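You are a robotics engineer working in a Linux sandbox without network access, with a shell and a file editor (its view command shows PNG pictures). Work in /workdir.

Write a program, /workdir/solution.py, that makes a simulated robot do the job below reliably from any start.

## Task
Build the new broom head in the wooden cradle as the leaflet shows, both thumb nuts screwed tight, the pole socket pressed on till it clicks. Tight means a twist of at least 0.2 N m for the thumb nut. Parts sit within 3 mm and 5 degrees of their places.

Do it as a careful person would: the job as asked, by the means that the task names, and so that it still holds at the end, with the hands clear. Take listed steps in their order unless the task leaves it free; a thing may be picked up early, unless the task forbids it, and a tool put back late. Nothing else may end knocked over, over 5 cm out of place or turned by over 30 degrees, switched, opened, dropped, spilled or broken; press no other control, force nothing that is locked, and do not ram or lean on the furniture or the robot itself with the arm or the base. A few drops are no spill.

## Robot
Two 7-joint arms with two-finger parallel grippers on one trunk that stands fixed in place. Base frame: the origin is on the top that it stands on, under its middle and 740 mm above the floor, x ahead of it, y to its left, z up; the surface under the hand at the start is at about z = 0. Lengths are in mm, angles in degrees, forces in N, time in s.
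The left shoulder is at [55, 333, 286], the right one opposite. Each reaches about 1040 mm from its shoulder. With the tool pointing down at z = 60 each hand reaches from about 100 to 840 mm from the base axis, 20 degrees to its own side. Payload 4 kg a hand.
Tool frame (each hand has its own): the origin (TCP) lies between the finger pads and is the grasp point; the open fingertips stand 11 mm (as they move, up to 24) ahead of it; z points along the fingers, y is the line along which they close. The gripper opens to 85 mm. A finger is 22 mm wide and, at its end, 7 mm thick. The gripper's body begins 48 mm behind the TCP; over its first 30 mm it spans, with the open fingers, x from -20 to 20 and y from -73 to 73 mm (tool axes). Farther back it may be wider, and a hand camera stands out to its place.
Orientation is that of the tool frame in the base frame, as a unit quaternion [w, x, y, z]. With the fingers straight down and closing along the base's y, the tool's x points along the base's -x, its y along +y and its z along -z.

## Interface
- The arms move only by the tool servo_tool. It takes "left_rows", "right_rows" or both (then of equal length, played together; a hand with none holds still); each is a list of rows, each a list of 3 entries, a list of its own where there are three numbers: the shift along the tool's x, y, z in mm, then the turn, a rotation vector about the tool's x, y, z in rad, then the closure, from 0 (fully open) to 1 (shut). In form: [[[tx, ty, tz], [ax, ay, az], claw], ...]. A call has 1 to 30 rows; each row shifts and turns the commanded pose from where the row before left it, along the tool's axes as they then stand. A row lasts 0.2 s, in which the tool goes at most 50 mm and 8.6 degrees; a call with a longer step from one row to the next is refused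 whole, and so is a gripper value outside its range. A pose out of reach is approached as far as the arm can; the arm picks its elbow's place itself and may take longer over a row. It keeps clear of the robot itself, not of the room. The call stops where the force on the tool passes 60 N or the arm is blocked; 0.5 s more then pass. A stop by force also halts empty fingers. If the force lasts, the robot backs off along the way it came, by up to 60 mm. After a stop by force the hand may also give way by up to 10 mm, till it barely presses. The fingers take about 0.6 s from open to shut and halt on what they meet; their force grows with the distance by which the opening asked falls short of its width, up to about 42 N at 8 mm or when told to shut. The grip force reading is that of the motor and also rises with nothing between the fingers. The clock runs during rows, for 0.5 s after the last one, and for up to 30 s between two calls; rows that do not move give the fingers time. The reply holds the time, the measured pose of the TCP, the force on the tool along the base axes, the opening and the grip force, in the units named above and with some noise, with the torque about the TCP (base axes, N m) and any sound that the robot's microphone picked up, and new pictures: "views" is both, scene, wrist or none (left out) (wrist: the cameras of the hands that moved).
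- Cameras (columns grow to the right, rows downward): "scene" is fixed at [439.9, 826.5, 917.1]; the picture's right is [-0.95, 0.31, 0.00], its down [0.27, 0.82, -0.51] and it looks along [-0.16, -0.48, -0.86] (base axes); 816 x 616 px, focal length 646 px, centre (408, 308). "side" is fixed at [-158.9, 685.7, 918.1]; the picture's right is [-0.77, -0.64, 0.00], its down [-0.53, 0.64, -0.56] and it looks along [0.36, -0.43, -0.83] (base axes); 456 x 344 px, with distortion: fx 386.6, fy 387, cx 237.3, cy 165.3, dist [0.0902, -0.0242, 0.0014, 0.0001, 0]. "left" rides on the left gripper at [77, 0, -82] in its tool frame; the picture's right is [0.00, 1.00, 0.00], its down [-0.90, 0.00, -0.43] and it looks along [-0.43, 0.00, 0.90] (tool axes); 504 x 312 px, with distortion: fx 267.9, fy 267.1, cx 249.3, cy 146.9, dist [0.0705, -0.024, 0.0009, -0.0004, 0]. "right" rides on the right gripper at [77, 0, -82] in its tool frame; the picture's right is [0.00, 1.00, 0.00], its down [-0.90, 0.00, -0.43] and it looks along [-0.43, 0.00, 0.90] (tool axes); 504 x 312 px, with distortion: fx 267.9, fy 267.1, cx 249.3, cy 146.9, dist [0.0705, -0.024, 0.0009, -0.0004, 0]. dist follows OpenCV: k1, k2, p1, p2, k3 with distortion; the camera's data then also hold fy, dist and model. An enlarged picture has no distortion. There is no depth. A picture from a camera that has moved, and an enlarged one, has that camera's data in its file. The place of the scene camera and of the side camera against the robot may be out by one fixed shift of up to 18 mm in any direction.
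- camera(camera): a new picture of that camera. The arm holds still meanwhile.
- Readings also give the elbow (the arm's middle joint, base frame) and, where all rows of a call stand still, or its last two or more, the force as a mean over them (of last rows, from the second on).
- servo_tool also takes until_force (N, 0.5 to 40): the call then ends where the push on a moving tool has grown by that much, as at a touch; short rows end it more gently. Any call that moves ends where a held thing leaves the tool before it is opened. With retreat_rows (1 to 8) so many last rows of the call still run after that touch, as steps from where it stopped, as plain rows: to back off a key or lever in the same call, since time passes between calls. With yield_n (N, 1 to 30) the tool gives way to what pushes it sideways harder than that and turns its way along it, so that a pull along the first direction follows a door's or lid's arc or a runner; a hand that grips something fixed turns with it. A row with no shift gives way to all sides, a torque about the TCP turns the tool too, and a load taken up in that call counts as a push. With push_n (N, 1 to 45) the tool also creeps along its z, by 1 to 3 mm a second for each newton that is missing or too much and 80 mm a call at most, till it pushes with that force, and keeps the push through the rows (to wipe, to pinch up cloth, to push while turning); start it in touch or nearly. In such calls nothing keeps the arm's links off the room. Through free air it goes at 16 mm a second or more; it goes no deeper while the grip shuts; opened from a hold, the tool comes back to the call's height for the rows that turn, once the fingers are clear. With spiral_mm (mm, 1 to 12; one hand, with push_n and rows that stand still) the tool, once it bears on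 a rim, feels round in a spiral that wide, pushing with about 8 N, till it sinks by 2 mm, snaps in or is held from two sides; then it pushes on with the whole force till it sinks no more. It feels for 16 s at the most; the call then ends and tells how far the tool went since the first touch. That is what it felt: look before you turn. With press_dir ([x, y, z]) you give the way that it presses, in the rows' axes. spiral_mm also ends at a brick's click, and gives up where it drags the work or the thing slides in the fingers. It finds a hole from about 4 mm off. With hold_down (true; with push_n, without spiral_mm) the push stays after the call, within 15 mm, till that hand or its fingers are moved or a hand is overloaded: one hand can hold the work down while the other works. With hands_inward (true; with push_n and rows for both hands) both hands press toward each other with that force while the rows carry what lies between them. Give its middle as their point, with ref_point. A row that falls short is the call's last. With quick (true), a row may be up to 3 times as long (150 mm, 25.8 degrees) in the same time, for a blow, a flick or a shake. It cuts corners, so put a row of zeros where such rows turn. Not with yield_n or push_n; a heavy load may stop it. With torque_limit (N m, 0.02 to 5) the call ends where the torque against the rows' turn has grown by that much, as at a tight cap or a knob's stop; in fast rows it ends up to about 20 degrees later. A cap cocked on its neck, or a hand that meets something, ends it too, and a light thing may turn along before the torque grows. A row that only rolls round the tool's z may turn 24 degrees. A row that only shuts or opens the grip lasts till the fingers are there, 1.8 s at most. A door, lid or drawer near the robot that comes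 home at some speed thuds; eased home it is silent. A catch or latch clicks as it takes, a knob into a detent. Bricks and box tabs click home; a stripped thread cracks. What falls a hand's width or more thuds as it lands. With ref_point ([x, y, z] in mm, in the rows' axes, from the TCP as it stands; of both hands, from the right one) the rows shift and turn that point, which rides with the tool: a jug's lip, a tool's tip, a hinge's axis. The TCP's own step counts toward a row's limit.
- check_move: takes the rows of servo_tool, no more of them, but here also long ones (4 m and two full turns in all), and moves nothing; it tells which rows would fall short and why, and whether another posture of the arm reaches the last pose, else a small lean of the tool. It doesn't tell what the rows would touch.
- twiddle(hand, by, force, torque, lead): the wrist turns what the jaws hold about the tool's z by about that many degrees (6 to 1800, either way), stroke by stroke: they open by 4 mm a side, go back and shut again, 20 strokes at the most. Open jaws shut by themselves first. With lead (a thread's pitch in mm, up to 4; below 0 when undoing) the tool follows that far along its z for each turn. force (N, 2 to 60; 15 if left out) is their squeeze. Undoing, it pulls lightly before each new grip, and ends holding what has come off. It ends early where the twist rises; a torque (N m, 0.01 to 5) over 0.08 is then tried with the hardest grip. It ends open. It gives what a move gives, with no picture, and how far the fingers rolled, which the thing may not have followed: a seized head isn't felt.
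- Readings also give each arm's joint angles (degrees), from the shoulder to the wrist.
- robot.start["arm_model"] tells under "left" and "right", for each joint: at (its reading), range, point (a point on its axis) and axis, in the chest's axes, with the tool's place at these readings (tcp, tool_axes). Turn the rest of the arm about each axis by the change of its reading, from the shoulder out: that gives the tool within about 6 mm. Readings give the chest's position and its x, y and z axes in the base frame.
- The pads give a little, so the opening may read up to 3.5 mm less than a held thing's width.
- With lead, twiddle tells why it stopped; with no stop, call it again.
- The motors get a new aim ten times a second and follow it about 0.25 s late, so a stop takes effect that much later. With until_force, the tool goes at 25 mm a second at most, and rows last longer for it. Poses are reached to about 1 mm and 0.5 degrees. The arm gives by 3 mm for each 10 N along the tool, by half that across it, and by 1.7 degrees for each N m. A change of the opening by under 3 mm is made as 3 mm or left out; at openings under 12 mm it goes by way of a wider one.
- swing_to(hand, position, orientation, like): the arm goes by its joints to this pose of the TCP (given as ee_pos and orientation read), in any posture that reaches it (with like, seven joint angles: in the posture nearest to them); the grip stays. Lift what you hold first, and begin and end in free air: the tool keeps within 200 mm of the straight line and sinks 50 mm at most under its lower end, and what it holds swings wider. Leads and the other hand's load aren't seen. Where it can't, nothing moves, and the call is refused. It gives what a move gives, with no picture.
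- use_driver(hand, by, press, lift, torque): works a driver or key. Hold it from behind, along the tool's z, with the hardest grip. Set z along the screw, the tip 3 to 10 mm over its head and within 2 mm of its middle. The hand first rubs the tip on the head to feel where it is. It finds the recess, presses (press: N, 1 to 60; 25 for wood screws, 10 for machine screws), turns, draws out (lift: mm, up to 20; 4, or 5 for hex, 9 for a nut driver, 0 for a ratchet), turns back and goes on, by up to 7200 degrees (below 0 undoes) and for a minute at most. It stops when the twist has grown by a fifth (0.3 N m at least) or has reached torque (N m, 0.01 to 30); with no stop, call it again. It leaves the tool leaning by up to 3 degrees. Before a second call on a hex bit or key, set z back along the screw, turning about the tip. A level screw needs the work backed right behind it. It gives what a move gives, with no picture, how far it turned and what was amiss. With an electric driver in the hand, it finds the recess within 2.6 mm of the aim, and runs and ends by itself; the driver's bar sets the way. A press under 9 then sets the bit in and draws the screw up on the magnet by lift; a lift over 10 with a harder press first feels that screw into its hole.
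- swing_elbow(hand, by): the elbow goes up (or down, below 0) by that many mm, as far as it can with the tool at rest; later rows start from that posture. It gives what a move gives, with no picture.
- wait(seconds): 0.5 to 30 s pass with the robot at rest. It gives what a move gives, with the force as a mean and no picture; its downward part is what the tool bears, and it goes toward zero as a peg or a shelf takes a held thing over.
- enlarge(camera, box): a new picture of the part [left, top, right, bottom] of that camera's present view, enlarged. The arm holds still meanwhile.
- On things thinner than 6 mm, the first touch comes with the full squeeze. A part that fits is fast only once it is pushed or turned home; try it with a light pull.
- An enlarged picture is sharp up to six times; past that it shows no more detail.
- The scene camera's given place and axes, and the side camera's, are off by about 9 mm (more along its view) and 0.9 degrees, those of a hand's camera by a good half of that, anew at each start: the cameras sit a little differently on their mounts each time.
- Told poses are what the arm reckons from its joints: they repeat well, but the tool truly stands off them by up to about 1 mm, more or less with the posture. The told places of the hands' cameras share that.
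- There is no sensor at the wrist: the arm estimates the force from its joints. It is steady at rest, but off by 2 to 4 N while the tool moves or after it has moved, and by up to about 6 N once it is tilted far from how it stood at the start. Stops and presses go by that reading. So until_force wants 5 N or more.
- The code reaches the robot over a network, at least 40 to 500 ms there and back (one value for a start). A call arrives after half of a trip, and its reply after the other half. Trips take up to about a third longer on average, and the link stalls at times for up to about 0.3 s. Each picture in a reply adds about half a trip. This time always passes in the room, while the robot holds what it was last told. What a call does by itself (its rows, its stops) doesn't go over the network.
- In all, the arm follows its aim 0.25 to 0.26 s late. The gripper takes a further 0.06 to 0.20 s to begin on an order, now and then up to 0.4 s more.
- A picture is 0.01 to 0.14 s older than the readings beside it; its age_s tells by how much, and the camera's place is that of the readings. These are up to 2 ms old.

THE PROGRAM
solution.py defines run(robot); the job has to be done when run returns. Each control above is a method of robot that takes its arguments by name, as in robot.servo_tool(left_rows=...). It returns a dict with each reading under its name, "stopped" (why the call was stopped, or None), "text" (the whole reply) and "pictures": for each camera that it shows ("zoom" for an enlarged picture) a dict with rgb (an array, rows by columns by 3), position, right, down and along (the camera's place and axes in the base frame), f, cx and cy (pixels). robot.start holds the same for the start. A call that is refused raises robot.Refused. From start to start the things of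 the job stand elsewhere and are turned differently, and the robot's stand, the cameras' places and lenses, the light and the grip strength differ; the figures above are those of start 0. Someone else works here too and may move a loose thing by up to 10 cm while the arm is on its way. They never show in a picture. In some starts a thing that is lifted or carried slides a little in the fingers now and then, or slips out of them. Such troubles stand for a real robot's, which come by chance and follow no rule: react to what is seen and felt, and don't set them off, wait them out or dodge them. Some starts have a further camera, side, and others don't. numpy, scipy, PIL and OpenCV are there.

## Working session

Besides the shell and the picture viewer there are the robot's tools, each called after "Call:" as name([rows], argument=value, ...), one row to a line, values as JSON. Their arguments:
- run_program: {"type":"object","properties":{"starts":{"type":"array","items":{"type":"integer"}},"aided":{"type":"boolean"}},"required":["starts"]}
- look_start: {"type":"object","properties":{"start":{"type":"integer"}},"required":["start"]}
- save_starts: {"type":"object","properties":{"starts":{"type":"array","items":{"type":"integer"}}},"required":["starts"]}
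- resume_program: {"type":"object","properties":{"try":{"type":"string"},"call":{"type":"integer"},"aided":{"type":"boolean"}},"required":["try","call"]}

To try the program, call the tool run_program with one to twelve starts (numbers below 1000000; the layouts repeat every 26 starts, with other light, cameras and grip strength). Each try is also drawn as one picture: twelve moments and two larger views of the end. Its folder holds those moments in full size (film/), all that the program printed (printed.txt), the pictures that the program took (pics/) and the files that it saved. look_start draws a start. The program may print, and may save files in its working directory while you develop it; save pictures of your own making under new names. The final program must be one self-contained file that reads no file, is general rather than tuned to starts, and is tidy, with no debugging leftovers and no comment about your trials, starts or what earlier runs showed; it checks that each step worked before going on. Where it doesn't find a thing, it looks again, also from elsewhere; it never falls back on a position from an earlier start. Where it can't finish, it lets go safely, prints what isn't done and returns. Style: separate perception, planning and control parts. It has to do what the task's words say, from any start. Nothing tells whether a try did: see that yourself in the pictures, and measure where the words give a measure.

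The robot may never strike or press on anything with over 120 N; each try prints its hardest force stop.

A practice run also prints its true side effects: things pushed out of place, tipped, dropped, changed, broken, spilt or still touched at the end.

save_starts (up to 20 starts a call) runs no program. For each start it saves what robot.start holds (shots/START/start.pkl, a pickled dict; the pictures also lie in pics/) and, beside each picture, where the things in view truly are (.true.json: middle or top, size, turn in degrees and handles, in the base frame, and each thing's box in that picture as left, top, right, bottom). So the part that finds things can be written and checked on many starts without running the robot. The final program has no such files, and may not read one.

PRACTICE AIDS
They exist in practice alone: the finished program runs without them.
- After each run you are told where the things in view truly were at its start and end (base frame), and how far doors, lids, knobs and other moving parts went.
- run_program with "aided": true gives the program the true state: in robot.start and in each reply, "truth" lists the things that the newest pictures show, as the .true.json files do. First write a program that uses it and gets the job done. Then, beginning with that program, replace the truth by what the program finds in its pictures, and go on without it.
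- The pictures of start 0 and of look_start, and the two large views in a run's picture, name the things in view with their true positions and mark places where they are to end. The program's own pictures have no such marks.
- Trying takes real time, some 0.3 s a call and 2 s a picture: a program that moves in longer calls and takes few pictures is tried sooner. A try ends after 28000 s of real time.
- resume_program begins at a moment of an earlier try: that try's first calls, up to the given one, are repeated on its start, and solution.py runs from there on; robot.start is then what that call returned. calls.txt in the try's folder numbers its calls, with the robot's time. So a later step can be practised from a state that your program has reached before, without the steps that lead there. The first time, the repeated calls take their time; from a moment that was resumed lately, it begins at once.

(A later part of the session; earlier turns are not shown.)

View /workdir/work/m.png

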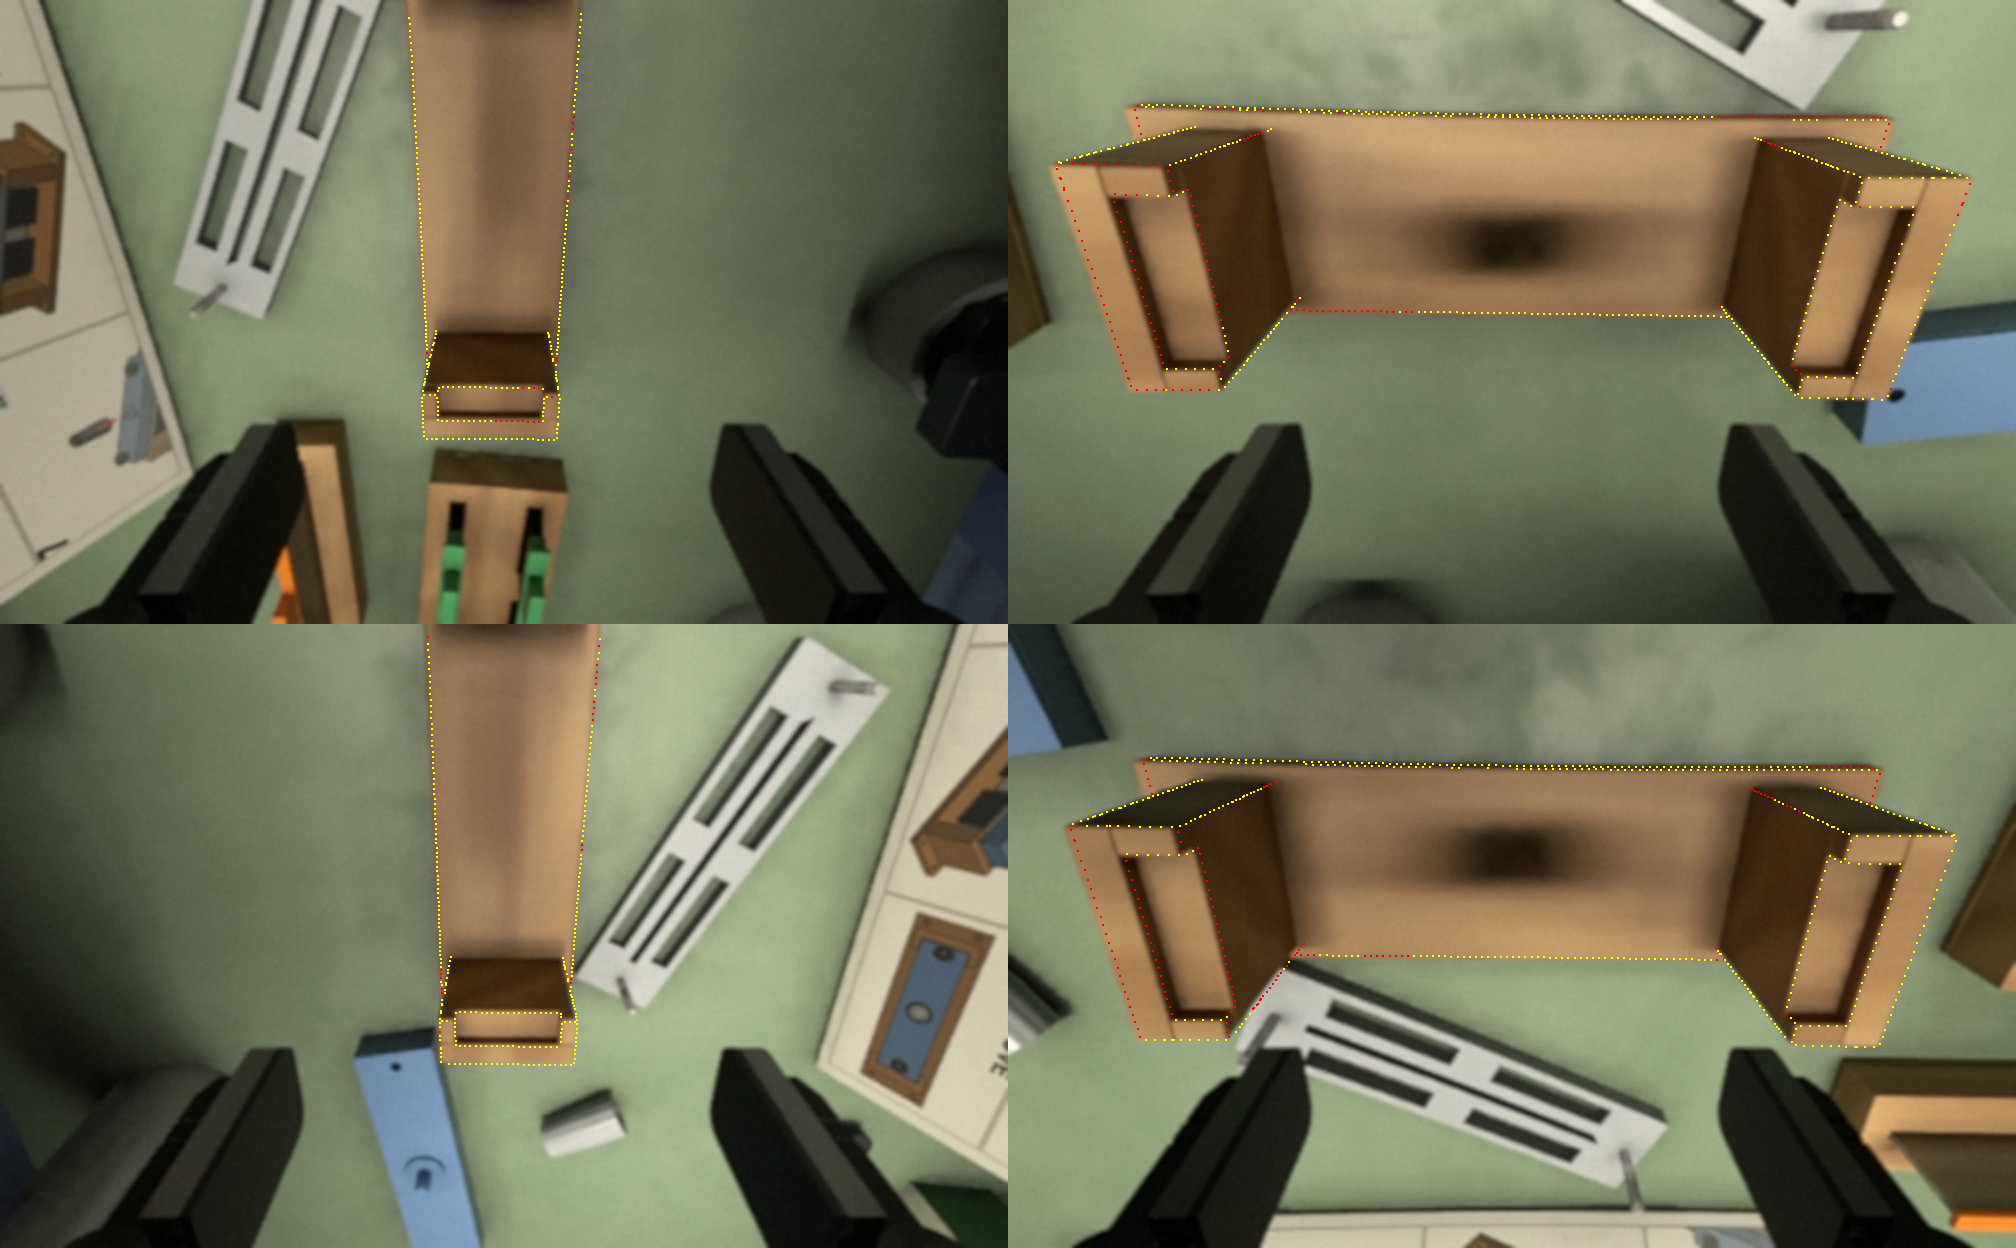

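```bash
cd /workdir && ls && wc -l src/* work/*.py && cat work/build.sh && cat src/00_geometry.py
```

```text
pics
runs
shots
solution.py
src
start0
work
   186 src/00_geometry.py
    93 src/10_parts.py
   351 src/20_perception.py
   245 src/30_planning.py
   125 src/40_control.py
    93 src/50_scout.py
    23 work/a.py
     8 work/b.py
     8 work/c.py
    25 work/dev.py
   160 work/dimfit.py
    64 work/ex_base.py
    16 work/exp_close.py
    10 work/exp_survey.py
    27 work/lay.py
  1093 work/lib.py
    15 work/mont.py
     9 work/ms.py
    35 work/pv.py
    20 work/u.py
  2606 total
#!/bin/bash
# build.sh [exp file] : dev build ; build.sh final : clean build
cd /workdir
if [ "$1" = final ]; then cat src/*.py > solution.py; else cat src/*.py $1 work/dev.py > solution.py; fi
cat src/*.py > work/lib.py
"""Builds the broom head in its cradle.

Lengths are in mm and angles in degrees; poses are 4 x 4 matrices in the base frame.
The file runs from geometry and part models over perception, planning and control to the job.
"""
import itertools

import cv2
import numpy as np
from scipy.sparse.csgraph import dijkstra
from scipy.spatial.transform import Rotation

HANDS = ("left", "right")


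class Trouble(Exception):
    """A step did not work out."""


class NoWay(Trouble):
    """An arm cannot get where it is wanted."""


# ======================================================================================
# Geometry
# ======================================================================================

def pose_of(rotation, position):
    pose = np.eye(4)
    pose[:3, :3] = rotation
    pose[:3, 3] = position
    return pose


def shift(x=0.0, y=0.0, z=0.0):
    return pose_of(np.eye(3), (x, y, z))


def turn(axis, degrees):
    return pose_of(Rotation.from_euler(axis, degrees, degrees=True).as_matrix(), (0, 0, 0))


def motion(step):
    """The pose change for three shifts and a rotation vector in rad."""
    return pose_of(Rotation.from_rotvec(step[3:]).as_matrix(), step[:3])


def step_of(pose):
    return np.r_[pose[:3, 3], Rotation.from_matrix(pose[:3, :3]).as_rotvec()]


def inverse(pose):
    return pose_of(pose[:3, :3].T, -pose[:3, :3].T @ pose[:3, 3])


def carry(pose, points):
    return np.asarray(points, float) @ pose[:3, :3].T + pose[:3, 3]


def unit(vectors):
    vectors = np.asarray(vectors, float)
    return vectors / np.maximum(np.linalg.norm(vectors, axis=-1, keepdims=True), 1e-9)


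def difference(first, second):
    """Distance and angle between two poses."""
    step = step_of(inverse(first) @ second)
    return np.linalg.norm(step[:3]), np.degrees(np.linalg.norm(step[3:]))


def raised(pose, height):
    return shift(z=height) @ pose


class Solid:
    """A convex body between a lower and an upper polygon."""

    def __init__(self, lower, upper, bottom, top, smooth=False):
        count = len(lower)
        low, high = np.c_[lower, np.full(count, bottom)], np.c_[upper, np.full(count, top)]
        next_low, next_high = np.roll(low, -1, 0), np.roll(high, -1, 0)
        sides = unit(np.cross(next_low - low, high - low))
        up = np.array([0.0, 0.0, 1.0])
        self.corners = np.r_[low, high]
        self.planes = np.r_[np.c_[sides, (sides * low).sum(1)], [[0, 0, -1, -bottom], [0, 0, 1, top]]]
        self.edges = []
        for i in range(count):
            self.edges += [(low[i], next_low[i], sides[i], -up, False),
                           (high[i], next_high[i], sides[i], up, False),
                           (low[i], high[i], sides[i], sides[i - 1], smooth)]


def rectangle(x0, x1, y0, y1):
    (x0, x1), (y0, y1) = sorted((x0, x1)), sorted((y0, y1))
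    return np.array([[x0, y0], [x1, y0], [x1, y1], [x0, y1]], float)


def circle(radius, x=0.0, count=20):
    angles = 2 * np.pi * np.arange(count) / count
    return np.c_[x + radius * np.cos(angles), radius * np.sin(angles)]


def box(x0, x1, y0, y1, bottom, top):
    return Solid(rectangle(x0, x1, y0, y1), rectangle(x0, x1, y0, y1), bottom, top)


def slab(half_length, half_width, bottom, top):
    return box(-half_length, half_length, -half_width, half_width, bottom, top)


def cone(low_radius, high_radius, bottom, top, x=0.0):
    return Solid(circle(low_radius, x), circle(high_radius, x), bottom, top, smooth=True)


def hole(radius, z, facing, x=0.0):
    """The rim of a round hole in a face that looks up (1) or down (-1)."""
    rim = np.c_[circle(radius, x, 12), np.full(12, z)]
    normal = np.array([0.0, 0.0, facing])
    return [(a, b, normal, normal, False) for a, b in zip(rim, np.roll(rim, -1, 0))]


class Shape:
    """A union of solids, with points along the edges that a camera can see."""

    def __init__(self, solids, rims=(), spacing=3.0):
        most = max(len(solid.planes) for solid in solids)
        self.planes = np.array([np.resize(solid.planes, (most, 4)) for solid in solids])
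        self.corners = np.concatenate([solid.corners for solid in solids])
        self.low, self.high = self.corners.min(0), self.corners.max(0)
        self.middle = (self.low + self.high) / 2
        edges = self._sample([edge for solid in solids for edge in solid.edges], spacing)
        point, _, first, second, smooth = edges
        filled = sum(self.distance(point + 0.1 * (a * first + b * second)) < 0
                     for a in (-1, 1) for b in (-1, 1))
        real = np.where(smooth, self.distance(point) > -0.05, filled % 2 == 1)
        edges = [column[real] for column in edges]
        if rims:
            edges = [np.concatenate(pair) for pair in zip(edges, self._sample(rims, spacing))]
        self.points, self.tangents, self.first_normals, self.second_normals, self.smooth = edges

    @staticmethod
    def _sample(edges, spacing):
        rows = []
        for start, end, first, second, smooth in edges:
            count = max(1, round(np.linalg.norm(end - start) / spacing))
            rows += [(start + (end - start) * (i + 0.5) / count, unit(end - start), first, second, smooth)
                     for i in range(count)]
        return [np.array(column) for column in zip(*rows)]

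    def _heights(self, points):
        return np.tensordot(points, self.planes[..., :3], (-1, -1)) - self.planes[..., 3]

    def distance(self, points):
        """A lower bound of the distance from the shape, negative inside it."""
        return self._heights(points).max(-1).min(-1)

    def hides(self, points, eye):
        """Which of the points lie behind the shape, seen from the eye."""
        length = np.linalg.norm(eye - points, axis=1)[:, None]
        off_line = np.linalg.norm(np.cross(self.middle - points, eye - points), axis=1) / length[:, 0]
        if not (off_line < np.linalg.norm(self.high - self.middle)).any():
            return np.zeros(len(points), bool)
        start = self._heights(points) + 0.05
        rate = (self._heights(eye) + 0.05 - start) / length[..., None]
        crossing = -start / np.where(np.abs(rate) < 1e-9, 1e-9, rate)
        enters = np.where(rate <= -1e-9, crossing, 0.3).max(-1)
        leaves = np.where(rate > -1e-9, crossing, np.inf).min(-1)
        return (np.maximum(enters, 0.3) < np.minimum(leaves, length)).any(1)

    def facing(self, eye):
        """Which edge points are on a side turned to the eye, and which on an outline."""
        first = ((eye - self.points) * self.first_normals).sum(1) > 0
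        second = ((eye - self.points) * self.second_normals).sum(1) > 0
        return np.where(self.smooth, first != second, first | second), first != second

    def balls(self, spacing=14.0):
        """Balls (x, y, z, radius) that about fill the shape."""
        size = self.high - self.low
        radius = min(size.min() / 2, spacing * 0.6)
        axes = [np.linspace(low + radius, high - radius, int(np.ceil((high - low - 2 * radius) / spacing)) + 1)
                for low, high in zip(self.low, self.high)]
        grid = np.array(list(itertools.product(*axes)))
        grid = grid[self.distance(grid) < radius * 0.7]
        return np.c_[grid, np.full(len(grid), radius)]
```

```bash
cd /workdir && cat src/10_parts.py && cat src/20_perception.py
```

```text
# ======================================================================================
# The parts and the hand. Each part has its origin under its middle and x along its length.
# ======================================================================================

STUD_X = 102.0
SIDES = (-1, 1)


def frame_shape():
    solids = [cone(3, 3, 11, 49, x=side * STUD_X) for side in SIDES]
    for side in SIDES:
        solids += [box(-114, 114, side * 22.8, side * 28, 0, 12), box(-114, 114, side * 2.7, side * 10.2, 0, 12),
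                   box(side * 86.6, side * 114, -28, 28, 0, 12), box(-11.4, 11.4, side * 2.7, side * 28, 0, 12)]
        solids += [box(end * 80.7, end * 114, side * 2.7, side * 28, 0, 12) for end in SIDES]
    return Shape(solids)


def cradle_shape():
    solids = [slab(150.5, 45, 0, 7.5)]
    for end in SIDES:
        solids += [box(end * 98.5, end * 128.2, -38, 38, 1, 74), box(end * 115.6, end * 128.2, -38, 38, 1, 82)]
        solids += [box(end * 98.5, end * 128.2, side * 29.5, side * 38, 1, 82) for side in SIDES]
    return Shape(solids)


SHAPES = {
    "cradle": cradle_shape(),
    "frame": frame_shape(),
    "strip": Shape([slab(84.5, 1.75, 0, 67), slab(88, 4.5, 66, 69), slab(15.5, 4.5, 68, 88)]),
    "block": Shape([slab(32, 5, 0, 55), slab(34, 5.75, 54, 67), slab(37, 7.5, 66, 69), slab(17.7, 5, 68, 88)],
                   spacing=2),
    "cover": Shape([slab(114, 28, 0, 27), cone(15, 15, 26, 29), cone(6, 6, 28, 45)],
                   hole(3.6, 27, 1, -STUD_X) + hole(3.6, 27, 1, STUD_X)),
    "nut": Shape([cone(13.3, 13.3, 3, 16), cone(8, 8, 0, 4)], hole(3, 16, 1)),
    "socket": Shape([cone(15, 13, 0, 60)], hole(6, 0, -1) + hole(9, 60, 1)),
    "strip holder": Shape([slab(100, 25, 0, 30)]),
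    "block holder": Shape([slab(100, 50, 0, 36)]),
    "leaflet": Shape([Solid(rectangle(-210, 210, -96.5, 96.5), rectangle(-210, 210, -1, 1), 0, 265)], spacing=8),
    "carton": Shape([slab(125, 35, 0, 120)], spacing=6),
}

CAMERA_MOUNT = pose_of(np.array([[0, -0.9026, -0.4305], [1, 0, 0], [0, -0.4305, 0.9026]]), (77, 0, -82))


def fingertip(width):
    """How far the fingertips stand ahead of the TCP."""
    return np.interp(width, [0, 30, 56, 72, 85], [24, 23.5, 20, 16, 11])


def finger_solids(width):
    """The fingers as far as the hand camera sees them, in the tool frame."""
    half, tip = width / 2, fingertip(width)
    solids = []
    for side in SIDES:
        solids += [box(-11.5, 11.5, side * (half - 0.5), side * (half + 8), tip - 40, tip + 0.5),
                   box(-9, 9, side * half, side * (half + 14), tip - 45, tip - 12),
                   box(-19, 19, side * (half + 1), side * (half + 40), tip - 62, tip - 40)]
    return solids


class Thing:
    def __init__(self, kind, pose):
        self.kind = kind
        self.shape = SHAPES[kind]
        self.pose = pose
        self.score = 0.0

    @property
    def middle(self):
        return carry(self.pose, self.shape.middle)


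class World:
    """What is known of the table: the things on it, and how far it is free of walls."""

    def __init__(self, start):
        self.things = []
        self.left = max(415.0, start["left_ee_pos"][1] + 100)
        self.right = min(-415.0, start["right_ee_pos"][1] - 100)
        self.back = 630.0
        self.floor = 285.0

    def all(self, kind):
        return [thing for thing in self.things if thing.kind == kind]

    def besides(self, *excluded):
        return [thing for thing in self.things if thing not in excluded]

    @property
    def bounds(self):
        return 30, self.back + 25, self.right - 60, self.left + 60


# ======================================================================================
# Perception
# ======================================================================================

TABLE_CHROMA = np.array([-0.095, -0.17])
LYING = {"socket": shift(-30, 0, 15) @ turn("y", 92)}
REST_HEIGHT = {"strip": 6.0, "block": 6.0}
# Each kind of thing is sought by its colour against a background, at one height, on a grid of some width.
LOOKS = {"leaflet": ("paper", "table", 3, 8), "carton": ("green", "table", 118, 6), "cradle": ("wood", "table", 7, 5),
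         "frame": ("grey", "table", 11, 3), "strip": ("orange", "wood", 74, 3), "block": ("green", "wood", 74, 3),
         "cover": ("blue", "table", 25, 4), "nut": ("grey", "table", 13, 3), "socket": ("grey", "table", 15, 3)}


def ramp(values, zero, one):
    return np.clip((values - zero) / (one - zero), 0, 1)


def rest_pose(kind, x, y, heading):
    """How a thing of this kind rests on the table or in its holder."""
    return shift(x, y, REST_HEIGHT.get(kind, 0.0)) @ turn("z", heading) @ LYING.get(kind, np.eye(4))


class Camera:
    """What has been learnt of one hand camera: how it sits on its mount, and its colour cast."""

    def __init__(self):
        self.correction = np.eye(4)
        self.table_pixels = np.zeros((0, 2))

    def learn_cast(self, rgb):
        light = np.log(cv2.blur(rgb.astype(np.float32), (5, 5))[::4, ::4].reshape(-1, 3) + 3)
        chroma = light[:, [0, 2]] - light[:, [1]]
        table = (light[:, 1] > 4) & (chroma < -0.04).all(1) & (chroma > -0.32).all(1)
        self.table_pixels = np.r_[self.table_pixels, chroma[table]]

    @property
    def gains(self):
        red, blue = np.exp(TABLE_CHROMA - np.median(self.table_pixels, axis=0))
        return np.array([red, 1, blue], np.float32)


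class View:
    """A picture of a hand camera. The fingers and the given balls of the robot are masked out."""

    def __init__(self, picture, camera, tool, width, robot=()):
        self.camera = camera
        axes = Rotation.from_matrix(np.c_[picture["right"], picture["down"], picture["along"]])
        self.told = pose_of(axes.as_matrix(), picture["position"])
        self.tool = tool
        self.focal = np.array([picture["f"], picture.get("fy", picture["f"])])
        self.centre = np.array([picture["cx"], picture["cy"]])
        self.lens = picture.get("dist", np.zeros(5))
        raw = picture["rgb"].astype(np.float32)
        self.image = cv2.GaussianBlur(raw, (0, 0), 0.7)
        self.grain = float(np.abs(raw - self.image).mean(-1)[::2, ::2].mean())
        self.size = np.array(raw.shape[1::-1])
        self.fingers = [carry(tool, solid.corners) for solid in finger_solids(width)]
        self.robot = robot
        self._colours, self._mask, self._masked_for = {}, None, None

    @property
    def pose(self):
        return self.told @ self.camera.correction

    @property
    def eye(self):
        return self.pose[:3, 3]

    def project(self, points):
        local = carry(inverse(self.pose), points)
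        flat = np.clip(local[..., :2] / np.maximum(local[..., 2:], 5), -3, 3)
        x, y = flat[..., 0], flat[..., 1]
        k1, k2, p1, p2, _ = self.lens
        square = np.minimum(x * x + y * y, 1.6)
        scale = 1 + k1 * square + k2 * square ** 2
        bent = np.stack([x * scale + 2 * p1 * x * y + p2 * (square + 2 * x * x),
                         y * scale + 2 * p2 * x * y + p1 * (square + 2 * y * y)], -1)
        return np.where(local[..., 2:] > 5, bent * self.focal + self.centre, -9999.0)

    def sample(self, image, pixels, method=cv2.INTER_LINEAR):
        grid = (pixels - 0.5).astype(np.float32).reshape(len(pixels), -1, 2)
        return cv2.remap(image, grid, None, method).reshape(pixels.shape[:-1] + image.shape[2:])

    def _blank(self, mask, bodies):
        for body in bodies:
            pixels = self.project(body)
            pixels = pixels[pixels[:, 0] > -9999]
            if len(pixels) > 2:
                cv2.fillConvexPoly(mask, cv2.convexHull(pixels.round().astype(np.int32)), 0)
        return mask

    def mask(self, screens=()):
        """One where the table is in free view, zero behind the robot and the screening things."""
        if self._masked_for is not self.camera.correction:
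            self._masked_for = self.camera.correction
            around = unit(list(itertools.product((-1, 0, 1), repeat=3)))
            self._mask = self._blank(np.pad(np.ones(self.size[::-1] - 10, np.float32), 5),
                                     self.fingers + [ball[:3] + ball[3] * around for ball in self.robot])
        return self._blank(self._mask.copy(), [carry(thing.pose, thing.shape.corners) for thing in screens])

    def colour(self, name):
        """How much each pixel is of the named colour, from zero to one."""
        if not self._colours:
            light = np.log(cv2.GaussianBlur(self.image, (0, 0), 0.7) * self.camera.gains + 4)
            red, blue = light[..., 0] - light[..., 1], light[..., 2] - light[..., 1]
            bright = light[..., 1] - np.percentile(light[::4, ::4, 1], 80)
            greenish = (red * TABLE_CHROMA[0] + blue * TABLE_CHROMA[1]) / (TABLE_CHROMA @ TABLE_CHROMA)
            warm = 0.87 * red - 0.49 * blue
            self._colours = {
                "table": ramp(greenish, 0.2, 0.45) * ramp(greenish, 1.9, 1.5) * ramp(np.abs(warm), 0.05, 0.025),
                "grey": ramp(greenish, 0.6, 0.25) * ramp(np.abs(warm), 0.09, 0.05),
                "paper": ramp(np.hypot(red - 0.03, blue + 0.07), 0.06, 0.035) * ramp(bright, -1.0, -0.6),
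                "blue": ramp(-warm, 0.0, 0.05) * ramp(greenish, 0.5, 0.2) * ramp(bright, -1.7, -1.2),
                "wood": ramp(warm, 0.11, 0.18) * ramp(warm, 0.58, 0.42),
                "orange": ramp(warm, 0.42, 0.58),
                "green": ramp(-red, 0.18, 0.28) * ramp(-blue, 0.05, 0.15)}
        return self._colours[name].astype(np.float32)

    def box_round(self, points, margin):
        """The box to enlarge so that it holds the points and a margin in mm."""
        pixels = np.clip(self.project(points), 0, self.size)
        pad = margin * self.focal[0] / np.linalg.norm(points - self.eye, axis=1).min()
        size = self.size * np.clip(((np.ptp(pixels, axis=0) + 2 * pad) / self.size).max(), 1 / 5, 1)
        corner = np.clip((pixels.min(0) + pixels.max(0) - size) / 2, 0, self.size - size)
        return [int(value) for value in (*corner, *(corner + size))]


# ---- Seeking things by colour and outline

def colour_maps(views, colours, height, xs, ys, screens=()):
    """The share of each colour at each point of a level grid, over all the views."""
    grid = np.stack([*np.meshgrid(xs, ys), np.full((len(ys), len(xs)), float(height))], -1)
    totals, weight = np.zeros((len(colours), len(ys), len(xs))), 0.01
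    for view in views:
        pixels = view.project(grid)
        share = view.sample(view.mask(screens), pixels) * 500 ** 2 / ((grid - view.eye) ** 2).sum(-1)
        totals += [share * view.sample(view.colour(colour), pixels) for colour in colours]
        weight = weight + share
    return (totals / weight).astype(np.float32)


def propose(kind, views, bounds, screens, count):
    """Likely resting poses of a kind of thing within bounds (x0, x1, y0, y1), with their colour scores."""
    colour, background, height, cell = LOOKS[kind]
    shape, rest = SHAPES[kind], rest_pose(kind, 0, 0, 0)
    extent = np.linalg.norm(np.ptp(carry(rest, shape.corners)[:, :2], axis=0)) / 2
    half = int(extent / cell) + 4
    xs, ys = (np.arange(low - half * cell, high + (half + 1) * cell, cell) for low, high in (bounds[:2], bounds[2:]))
    own, behind = colour_maps(views, (colour, background), height, xs, ys, screens)
    offsets = np.arange(-half, half + 1) * cell
    grid = np.stack([*np.meshgrid(offsets, offsets), np.full((len(offsets),) * 2, float(height))], -1)
    inside = shape.distance(carry(inverse(rest), grid)) < 0
    around = (cv2.distanceTransform((~inside).astype(np.uint8), cv2.DIST_L2, 3) <= 3) & ~inside
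    pattern = (inside / inside.sum() - around / around.sum()).astype(np.float32)
    headings = [0.0] if kind == "nut" else np.arange(0, 180, np.clip(np.degrees(1.5 * cell / extent), 3, 10))
    scores = []
    for heading in headings:
        turned = cv2.warpAffine(pattern, cv2.getRotationMatrix2D((half, half), -heading, 1), pattern.shape)
        scores.append(np.sqrt(np.maximum(cv2.matchTemplate(own, turned, cv2.TM_CCORR), 0)
                              * np.maximum(cv2.matchTemplate(behind, -turned, cv2.TM_CCORR), 0.1)))
    scores = np.array(scores)
    best, found = scores.max(0), []
    for _ in range(count):
        row, column = np.unravel_index(best.argmax(), best.shape)
        heading = headings[scores[:, row, column].argmax()]
        found.append((float(best[row, column]), rest_pose(kind, xs[column + half], ys[row + half], heading)))
        cv2.circle(best, (int(column), int(row)), int(np.clip(extent, 20, 38) / cell), -1, -1)
    return found


def table_extent(views):
    """How far to the back, left and right the table top has been seen."""
    xs, ys = np.arange(100, 900, 5.0), np.arange(-1100, 1100, 5.0)
    table = (colour_maps(views, ["table"], 0, xs, ys)[0] > 0.7).astype(np.uint8)
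    table = cv2.morphologyEx(table, cv2.MORPH_OPEN, np.ones((7, 7), np.uint8))
    rows, columns = np.flatnonzero(table.sum(1) > 20), np.flatnonzero(table.sum(0) > 12)
    return (xs[columns[-1]], ys[rows[-1]], ys[rows[0]]) if len(rows) and len(columns) else (0, 0, 0)


# ---- Fitting models to edges

class Edges:
    """The visible edge points of a thing in one view, each with the picture's contrast across it."""

    STEP = 0.5

    def __init__(self, view, thing, others, reach):
        shape, eye = thing.shape, carry(inverse(thing.pose), view.eye)
        points = carry(thing.pose, shape.points)
        pixels = view.project(points)
        seen, outline = shape.facing(eye)
        seen &= view.sample(view.mask(), pixels) > 0.99
        chosen = np.flatnonzero(seen)
        for body in [thing, *others]:
            back = inverse(body.pose)
            chosen = chosen[~body.shape.hides(carry(back, points[chosen]), carry(back, view.eye))]
        chosen = chosen[np.unique(pixels[chosen] // 2 @ (1, 1000), return_index=True)[1]]
        self.points, self.outline, pixels = points[chosen], outline[chosen], pixels[chosen]
        tangents = unit(view.project(self.points + 0.1 * shape.tangents[chosen] @ thing.pose[:3, :3].T) - pixels)
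        normals = tangents[:, ::-1] * (-1, 1)
        self.pixels, self.normals = pixels, normals
        self.slopes = np.stack([((view.project(self.points + 0.1 * axis) - pixels) * normals).sum(1) / 0.1
                                for axis in np.eye(3)], 1)
        self.scale = view.focal[0] / np.linalg.norm(thing.middle - view.eye)
        count = int((reach * self.scale + 4) / self.STEP)
        self.offsets = np.arange(-count, count + 1) * self.STEP
        self.slope = self.contrast = np.zeros((0, len(self.offsets)))
        if len(pixels):
            across = np.arange(-count - 2, count + 3) * self.STEP
            spots = (pixels[:, None, None] + across[:, None, None] * normals[:, None, None]
                     + np.array([-1.2, 0, 1.2])[:, None] * tangents[:, None, None])
            colours = view.sample(view.image, spots, cv2.INTER_CUBIC).mean(2)
            self.slope = np.linalg.norm(colours[:, 4:] - colours[:, :-4], axis=-1)
            ratio = self.slope / (1.5 + view.grain + 0.06 * colours[:, 2:-2].mean(-1))
            self.contrast = ratio ** 2 / (1 + ratio ** 2)
        left, right = np.roll(self.slope, 1, 1), np.roll(self.slope, -1, 1)
        self.peaks = self.contrast * ((self.slope > left) & (self.slope >= right))
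        self.peaks[:, [0, -1]] = 0
        self.places = self.offsets + self.STEP / 2 * (left - right) / np.minimum(left + right - 2 * self.slope, -1e-6)

    def jacobian(self, pivot):
        """How far each point moves across its edge, in pixels, for small motions in the pivot's axes."""
        return np.c_[self.slopes @ pivot[:3, :3], np.cross(self.points - pivot[:3, 3], self.slopes) @ pivot[:3, :3]]

    def agreement(self, expected, blur):
        """The summed contrast for each row of expected offsets."""
        if not len(self.points):
            return np.zeros(len(expected))
        spread = np.exp(-0.5 * ((self.offsets[:, None] - self.offsets) / blur) ** 2)
        soft = np.minimum(self.peaks @ spread, 1) * np.where(self.outline, 1, 0.6)[:, None]
        index = np.clip(((expected - self.offsets[0]) / self.STEP).round().astype(int), 0, len(self.offsets) - 1)
        return soft[np.arange(len(soft)), index].sum(1)

    def nearest(self, expected, window):
        """The offset and the weight of the picture's edge that is nearest to each expected offset."""
        merit = self.peaks * np.exp(-0.5 * ((self.offsets - expected[:, None]) / window) ** 2)
        rows, best = np.arange(len(merit)), merit.argmax(1)
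        return np.where(merit[rows, best] > 0, self.places[rows, best], 0), merit[rows, best]


def sweep(edge_sets, pivot, spread):
    """The best motion on a grid over the three widest of the six spreads."""
    jacobians = [edges.jacobian(pivot) for edges in edge_sets]
    whole = np.concatenate(jacobians)
    effect = spread * np.sqrt((whole ** 2).mean(0))
    effect[np.argsort(effect)[:3]] = 0
    counts = np.minimum(np.ceil(effect / 0.7), 10).astype(int)
    blur = max(0.8, (effect / np.maximum(counts, 1)).max() * 0.7)
    steps = np.array(list(itertools.product(*(np.arange(-n, n + 1) / max(n, 1) for n in counts))))
    score = sum(edges.agreement((steps * spread) @ jacobian.T, blur) for edges, jacobian in zip(edge_sets, jacobians))
    return steps[(score * (1 - 0.02 * (steps ** 2).sum(1))).argmax()] * spread


def settle(edge_sets, jacobians, expected, spread, so_far):
    """Robust least squares for a motion, with the whole motion so far held within the spread."""
    jacobian, expected = np.concatenate(jacobians), list(expected)
    prior = 1 / np.maximum(spread, 1e-6) ** 2
    for window in (1.6, 1.3, 1.0, 0.8, 0.8):
        found = [edges.nearest(each, window) for edges, each in zip(edge_sets, expected)]
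        offsets, weights = (np.concatenate(column) for column in zip(*found))
        weighted = jacobian.T * weights
        step = np.linalg.solve(weighted @ jacobian + np.diag(prior), weighted @ offsets - prior * so_far)
        expected = [each @ step for each in jacobians]
    return step


def fit(thing, views, spread, others=(), axes=None):
    """Moves a thing onto its edges in the views and returns the share of its outline that is borne out.

    The spread gives three shifts in mm and three turns in degrees, along the given axes at the thing's middle.
    """
    pivot = pose_of(np.eye(3) if axes is None else axes, thing.middle)
    spread = np.r_[spread[:3], np.radians(spread[3:])]
    radius = np.linalg.norm(thing.shape.high - thing.shape.low) / 2
    total = np.zeros(6)
    for narrowing in (1, 0.3, 0):
        reach = narrowing * (1.3 * spread[:3].max() + radius * spread[3:].max())
        edge_sets = [Edges(view, thing, others, reach) for view in views]
        edge_sets = [edges for edges in edge_sets if len(edges.points) > 5]
        if not edge_sets:
            return 0.0
        jacobians = [edges.jacobian(pivot) for edges in edge_sets]
        step = sweep(edge_sets, pivot, spread * narrowing) if narrowing else np.zeros(6)
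        step = settle(edge_sets, jacobians, [each @ step for each in jacobians], spread, total)
        thing.pose = pivot @ motion(step) @ inverse(pivot) @ thing.pose
        pivot, total = pose_of(pivot[:3, :3], thing.middle), total + step
    weights = [edges.nearest(jacobian @ step, max(1.0, 0.5 * edges.scale))[1][edges.outline]
               for edges, jacobian in zip(edge_sets, jacobians)]
    return float(np.concatenate(weights).sum() / (sum(map(len, weights)) + 5))


def calibrate(views, target, others):
    """Corrects a camera's mount, and the pose of a fixed target, from views of it at several turns of the hand."""
    camera = views[0].camera
    spread = np.array([6, 6, 6, 0.015, 0.015, 0.015, 50, 50, 0.02, 1e-5, 1e-5, 0.2])
    for reach in (12.0, 3.0, 0.0):
        pivot = pose_of(np.eye(3), target.middle)
        edge_sets, jacobians, expected = [], [], []
        for view in views:
            edges = Edges(view, target, others, 2 * reach)
            own = edges.jacobian(pivot)
            step = np.zeros(6)
            if reach and len(own) > 20:
                step = sweep([edges], pivot, reach * np.array([1, 1, 0, 0, 0, 0.004]))
                step = settle([edges], [own], [own @ step], np.array([9, 9, 5, 0.01, 0.01, 0.05]), 0)
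            edge_sets.append(edges)
            jacobians.append(np.c_[-edges.jacobian(view.pose), own])
            expected.append(own @ step)
        step = settle(edge_sets, jacobians, expected, spread, np.r_[step_of(camera.correction), np.zeros(6)])
        camera.correction = camera.correction @ motion(step[:6])
        target.pose = pivot @ motion(step[6:]) @ inverse(pivot) @ target.pose
    return min(fit(Thing(target.kind, target.pose), [view], [0.2, 0.2, 0.2, 0, 0, 0.1], others) for view in views)


# ---- Telling what stands where

LEAST_SCORE = {"leaflet": 0.10, "carton": 0.10, "cradle": 0.12, "frame": 0.12, "strip": 0.09, "block": 0.09,
               "cover": 0.12, "nut": 0.12, "socket": 0.14}
ON_TABLE = {"leaflet": [45, 45, 0, 0, 0, 3], "carton": [25, 25, 0, 0, 0, 4], "nut": [6, 6, 0, 0, 0, 0],
            "socket": [6, 6, 0, 0, 0, 8], "block": [6, 6, 0, 0, 0, 6]}


def overlap(first, second):
    return (np.linalg.norm(first.middle - second.middle) < 20
            or second.shape.distance(carry(inverse(second.pose), first.middle)) < 3)


def identify(kind, views, bounds, known, count=1):
    """Up to count things of a kind within the bounds, the surest first; none lies in a known thing."""
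    screens = [thing for thing in known if kind in ("nut", "socket") or thing.kind in ("leaflet", "carton")]
    rated = []
    for colour_score, pose in propose(kind, views, bounds, screens, count + 4):
        thing = Thing(kind, pose)
        if colour_score > 0.1:
            thing.score = colour_score * fit(thing, views, ON_TABLE.get(kind, [8, 8, 0, 0, 0, 3]), known)
            rated.append(thing)
    found = []
    for thing in sorted(rated, key=lambda thing: -thing.score):
        if thing.score > LEAST_SCORE[kind] and not any(overlap(thing, other) for other in [*known, *found]):
            found.append(thing)
    return found[:count]


def holder_of(kind, parts, views):
    """The holder in which these parts stand."""
    x, y, _ = np.mean([part.middle for part in parts], 0)
    holder = Thing(kind, pose_of(parts[0].pose[:3, :3], (x, y, 0)))
    fit(holder, views, [6, 6, 0, 0, 0, 2] if len(parts) != 3 else [20, 20, 0, 0, 0, 2], parts)
    return holder
```

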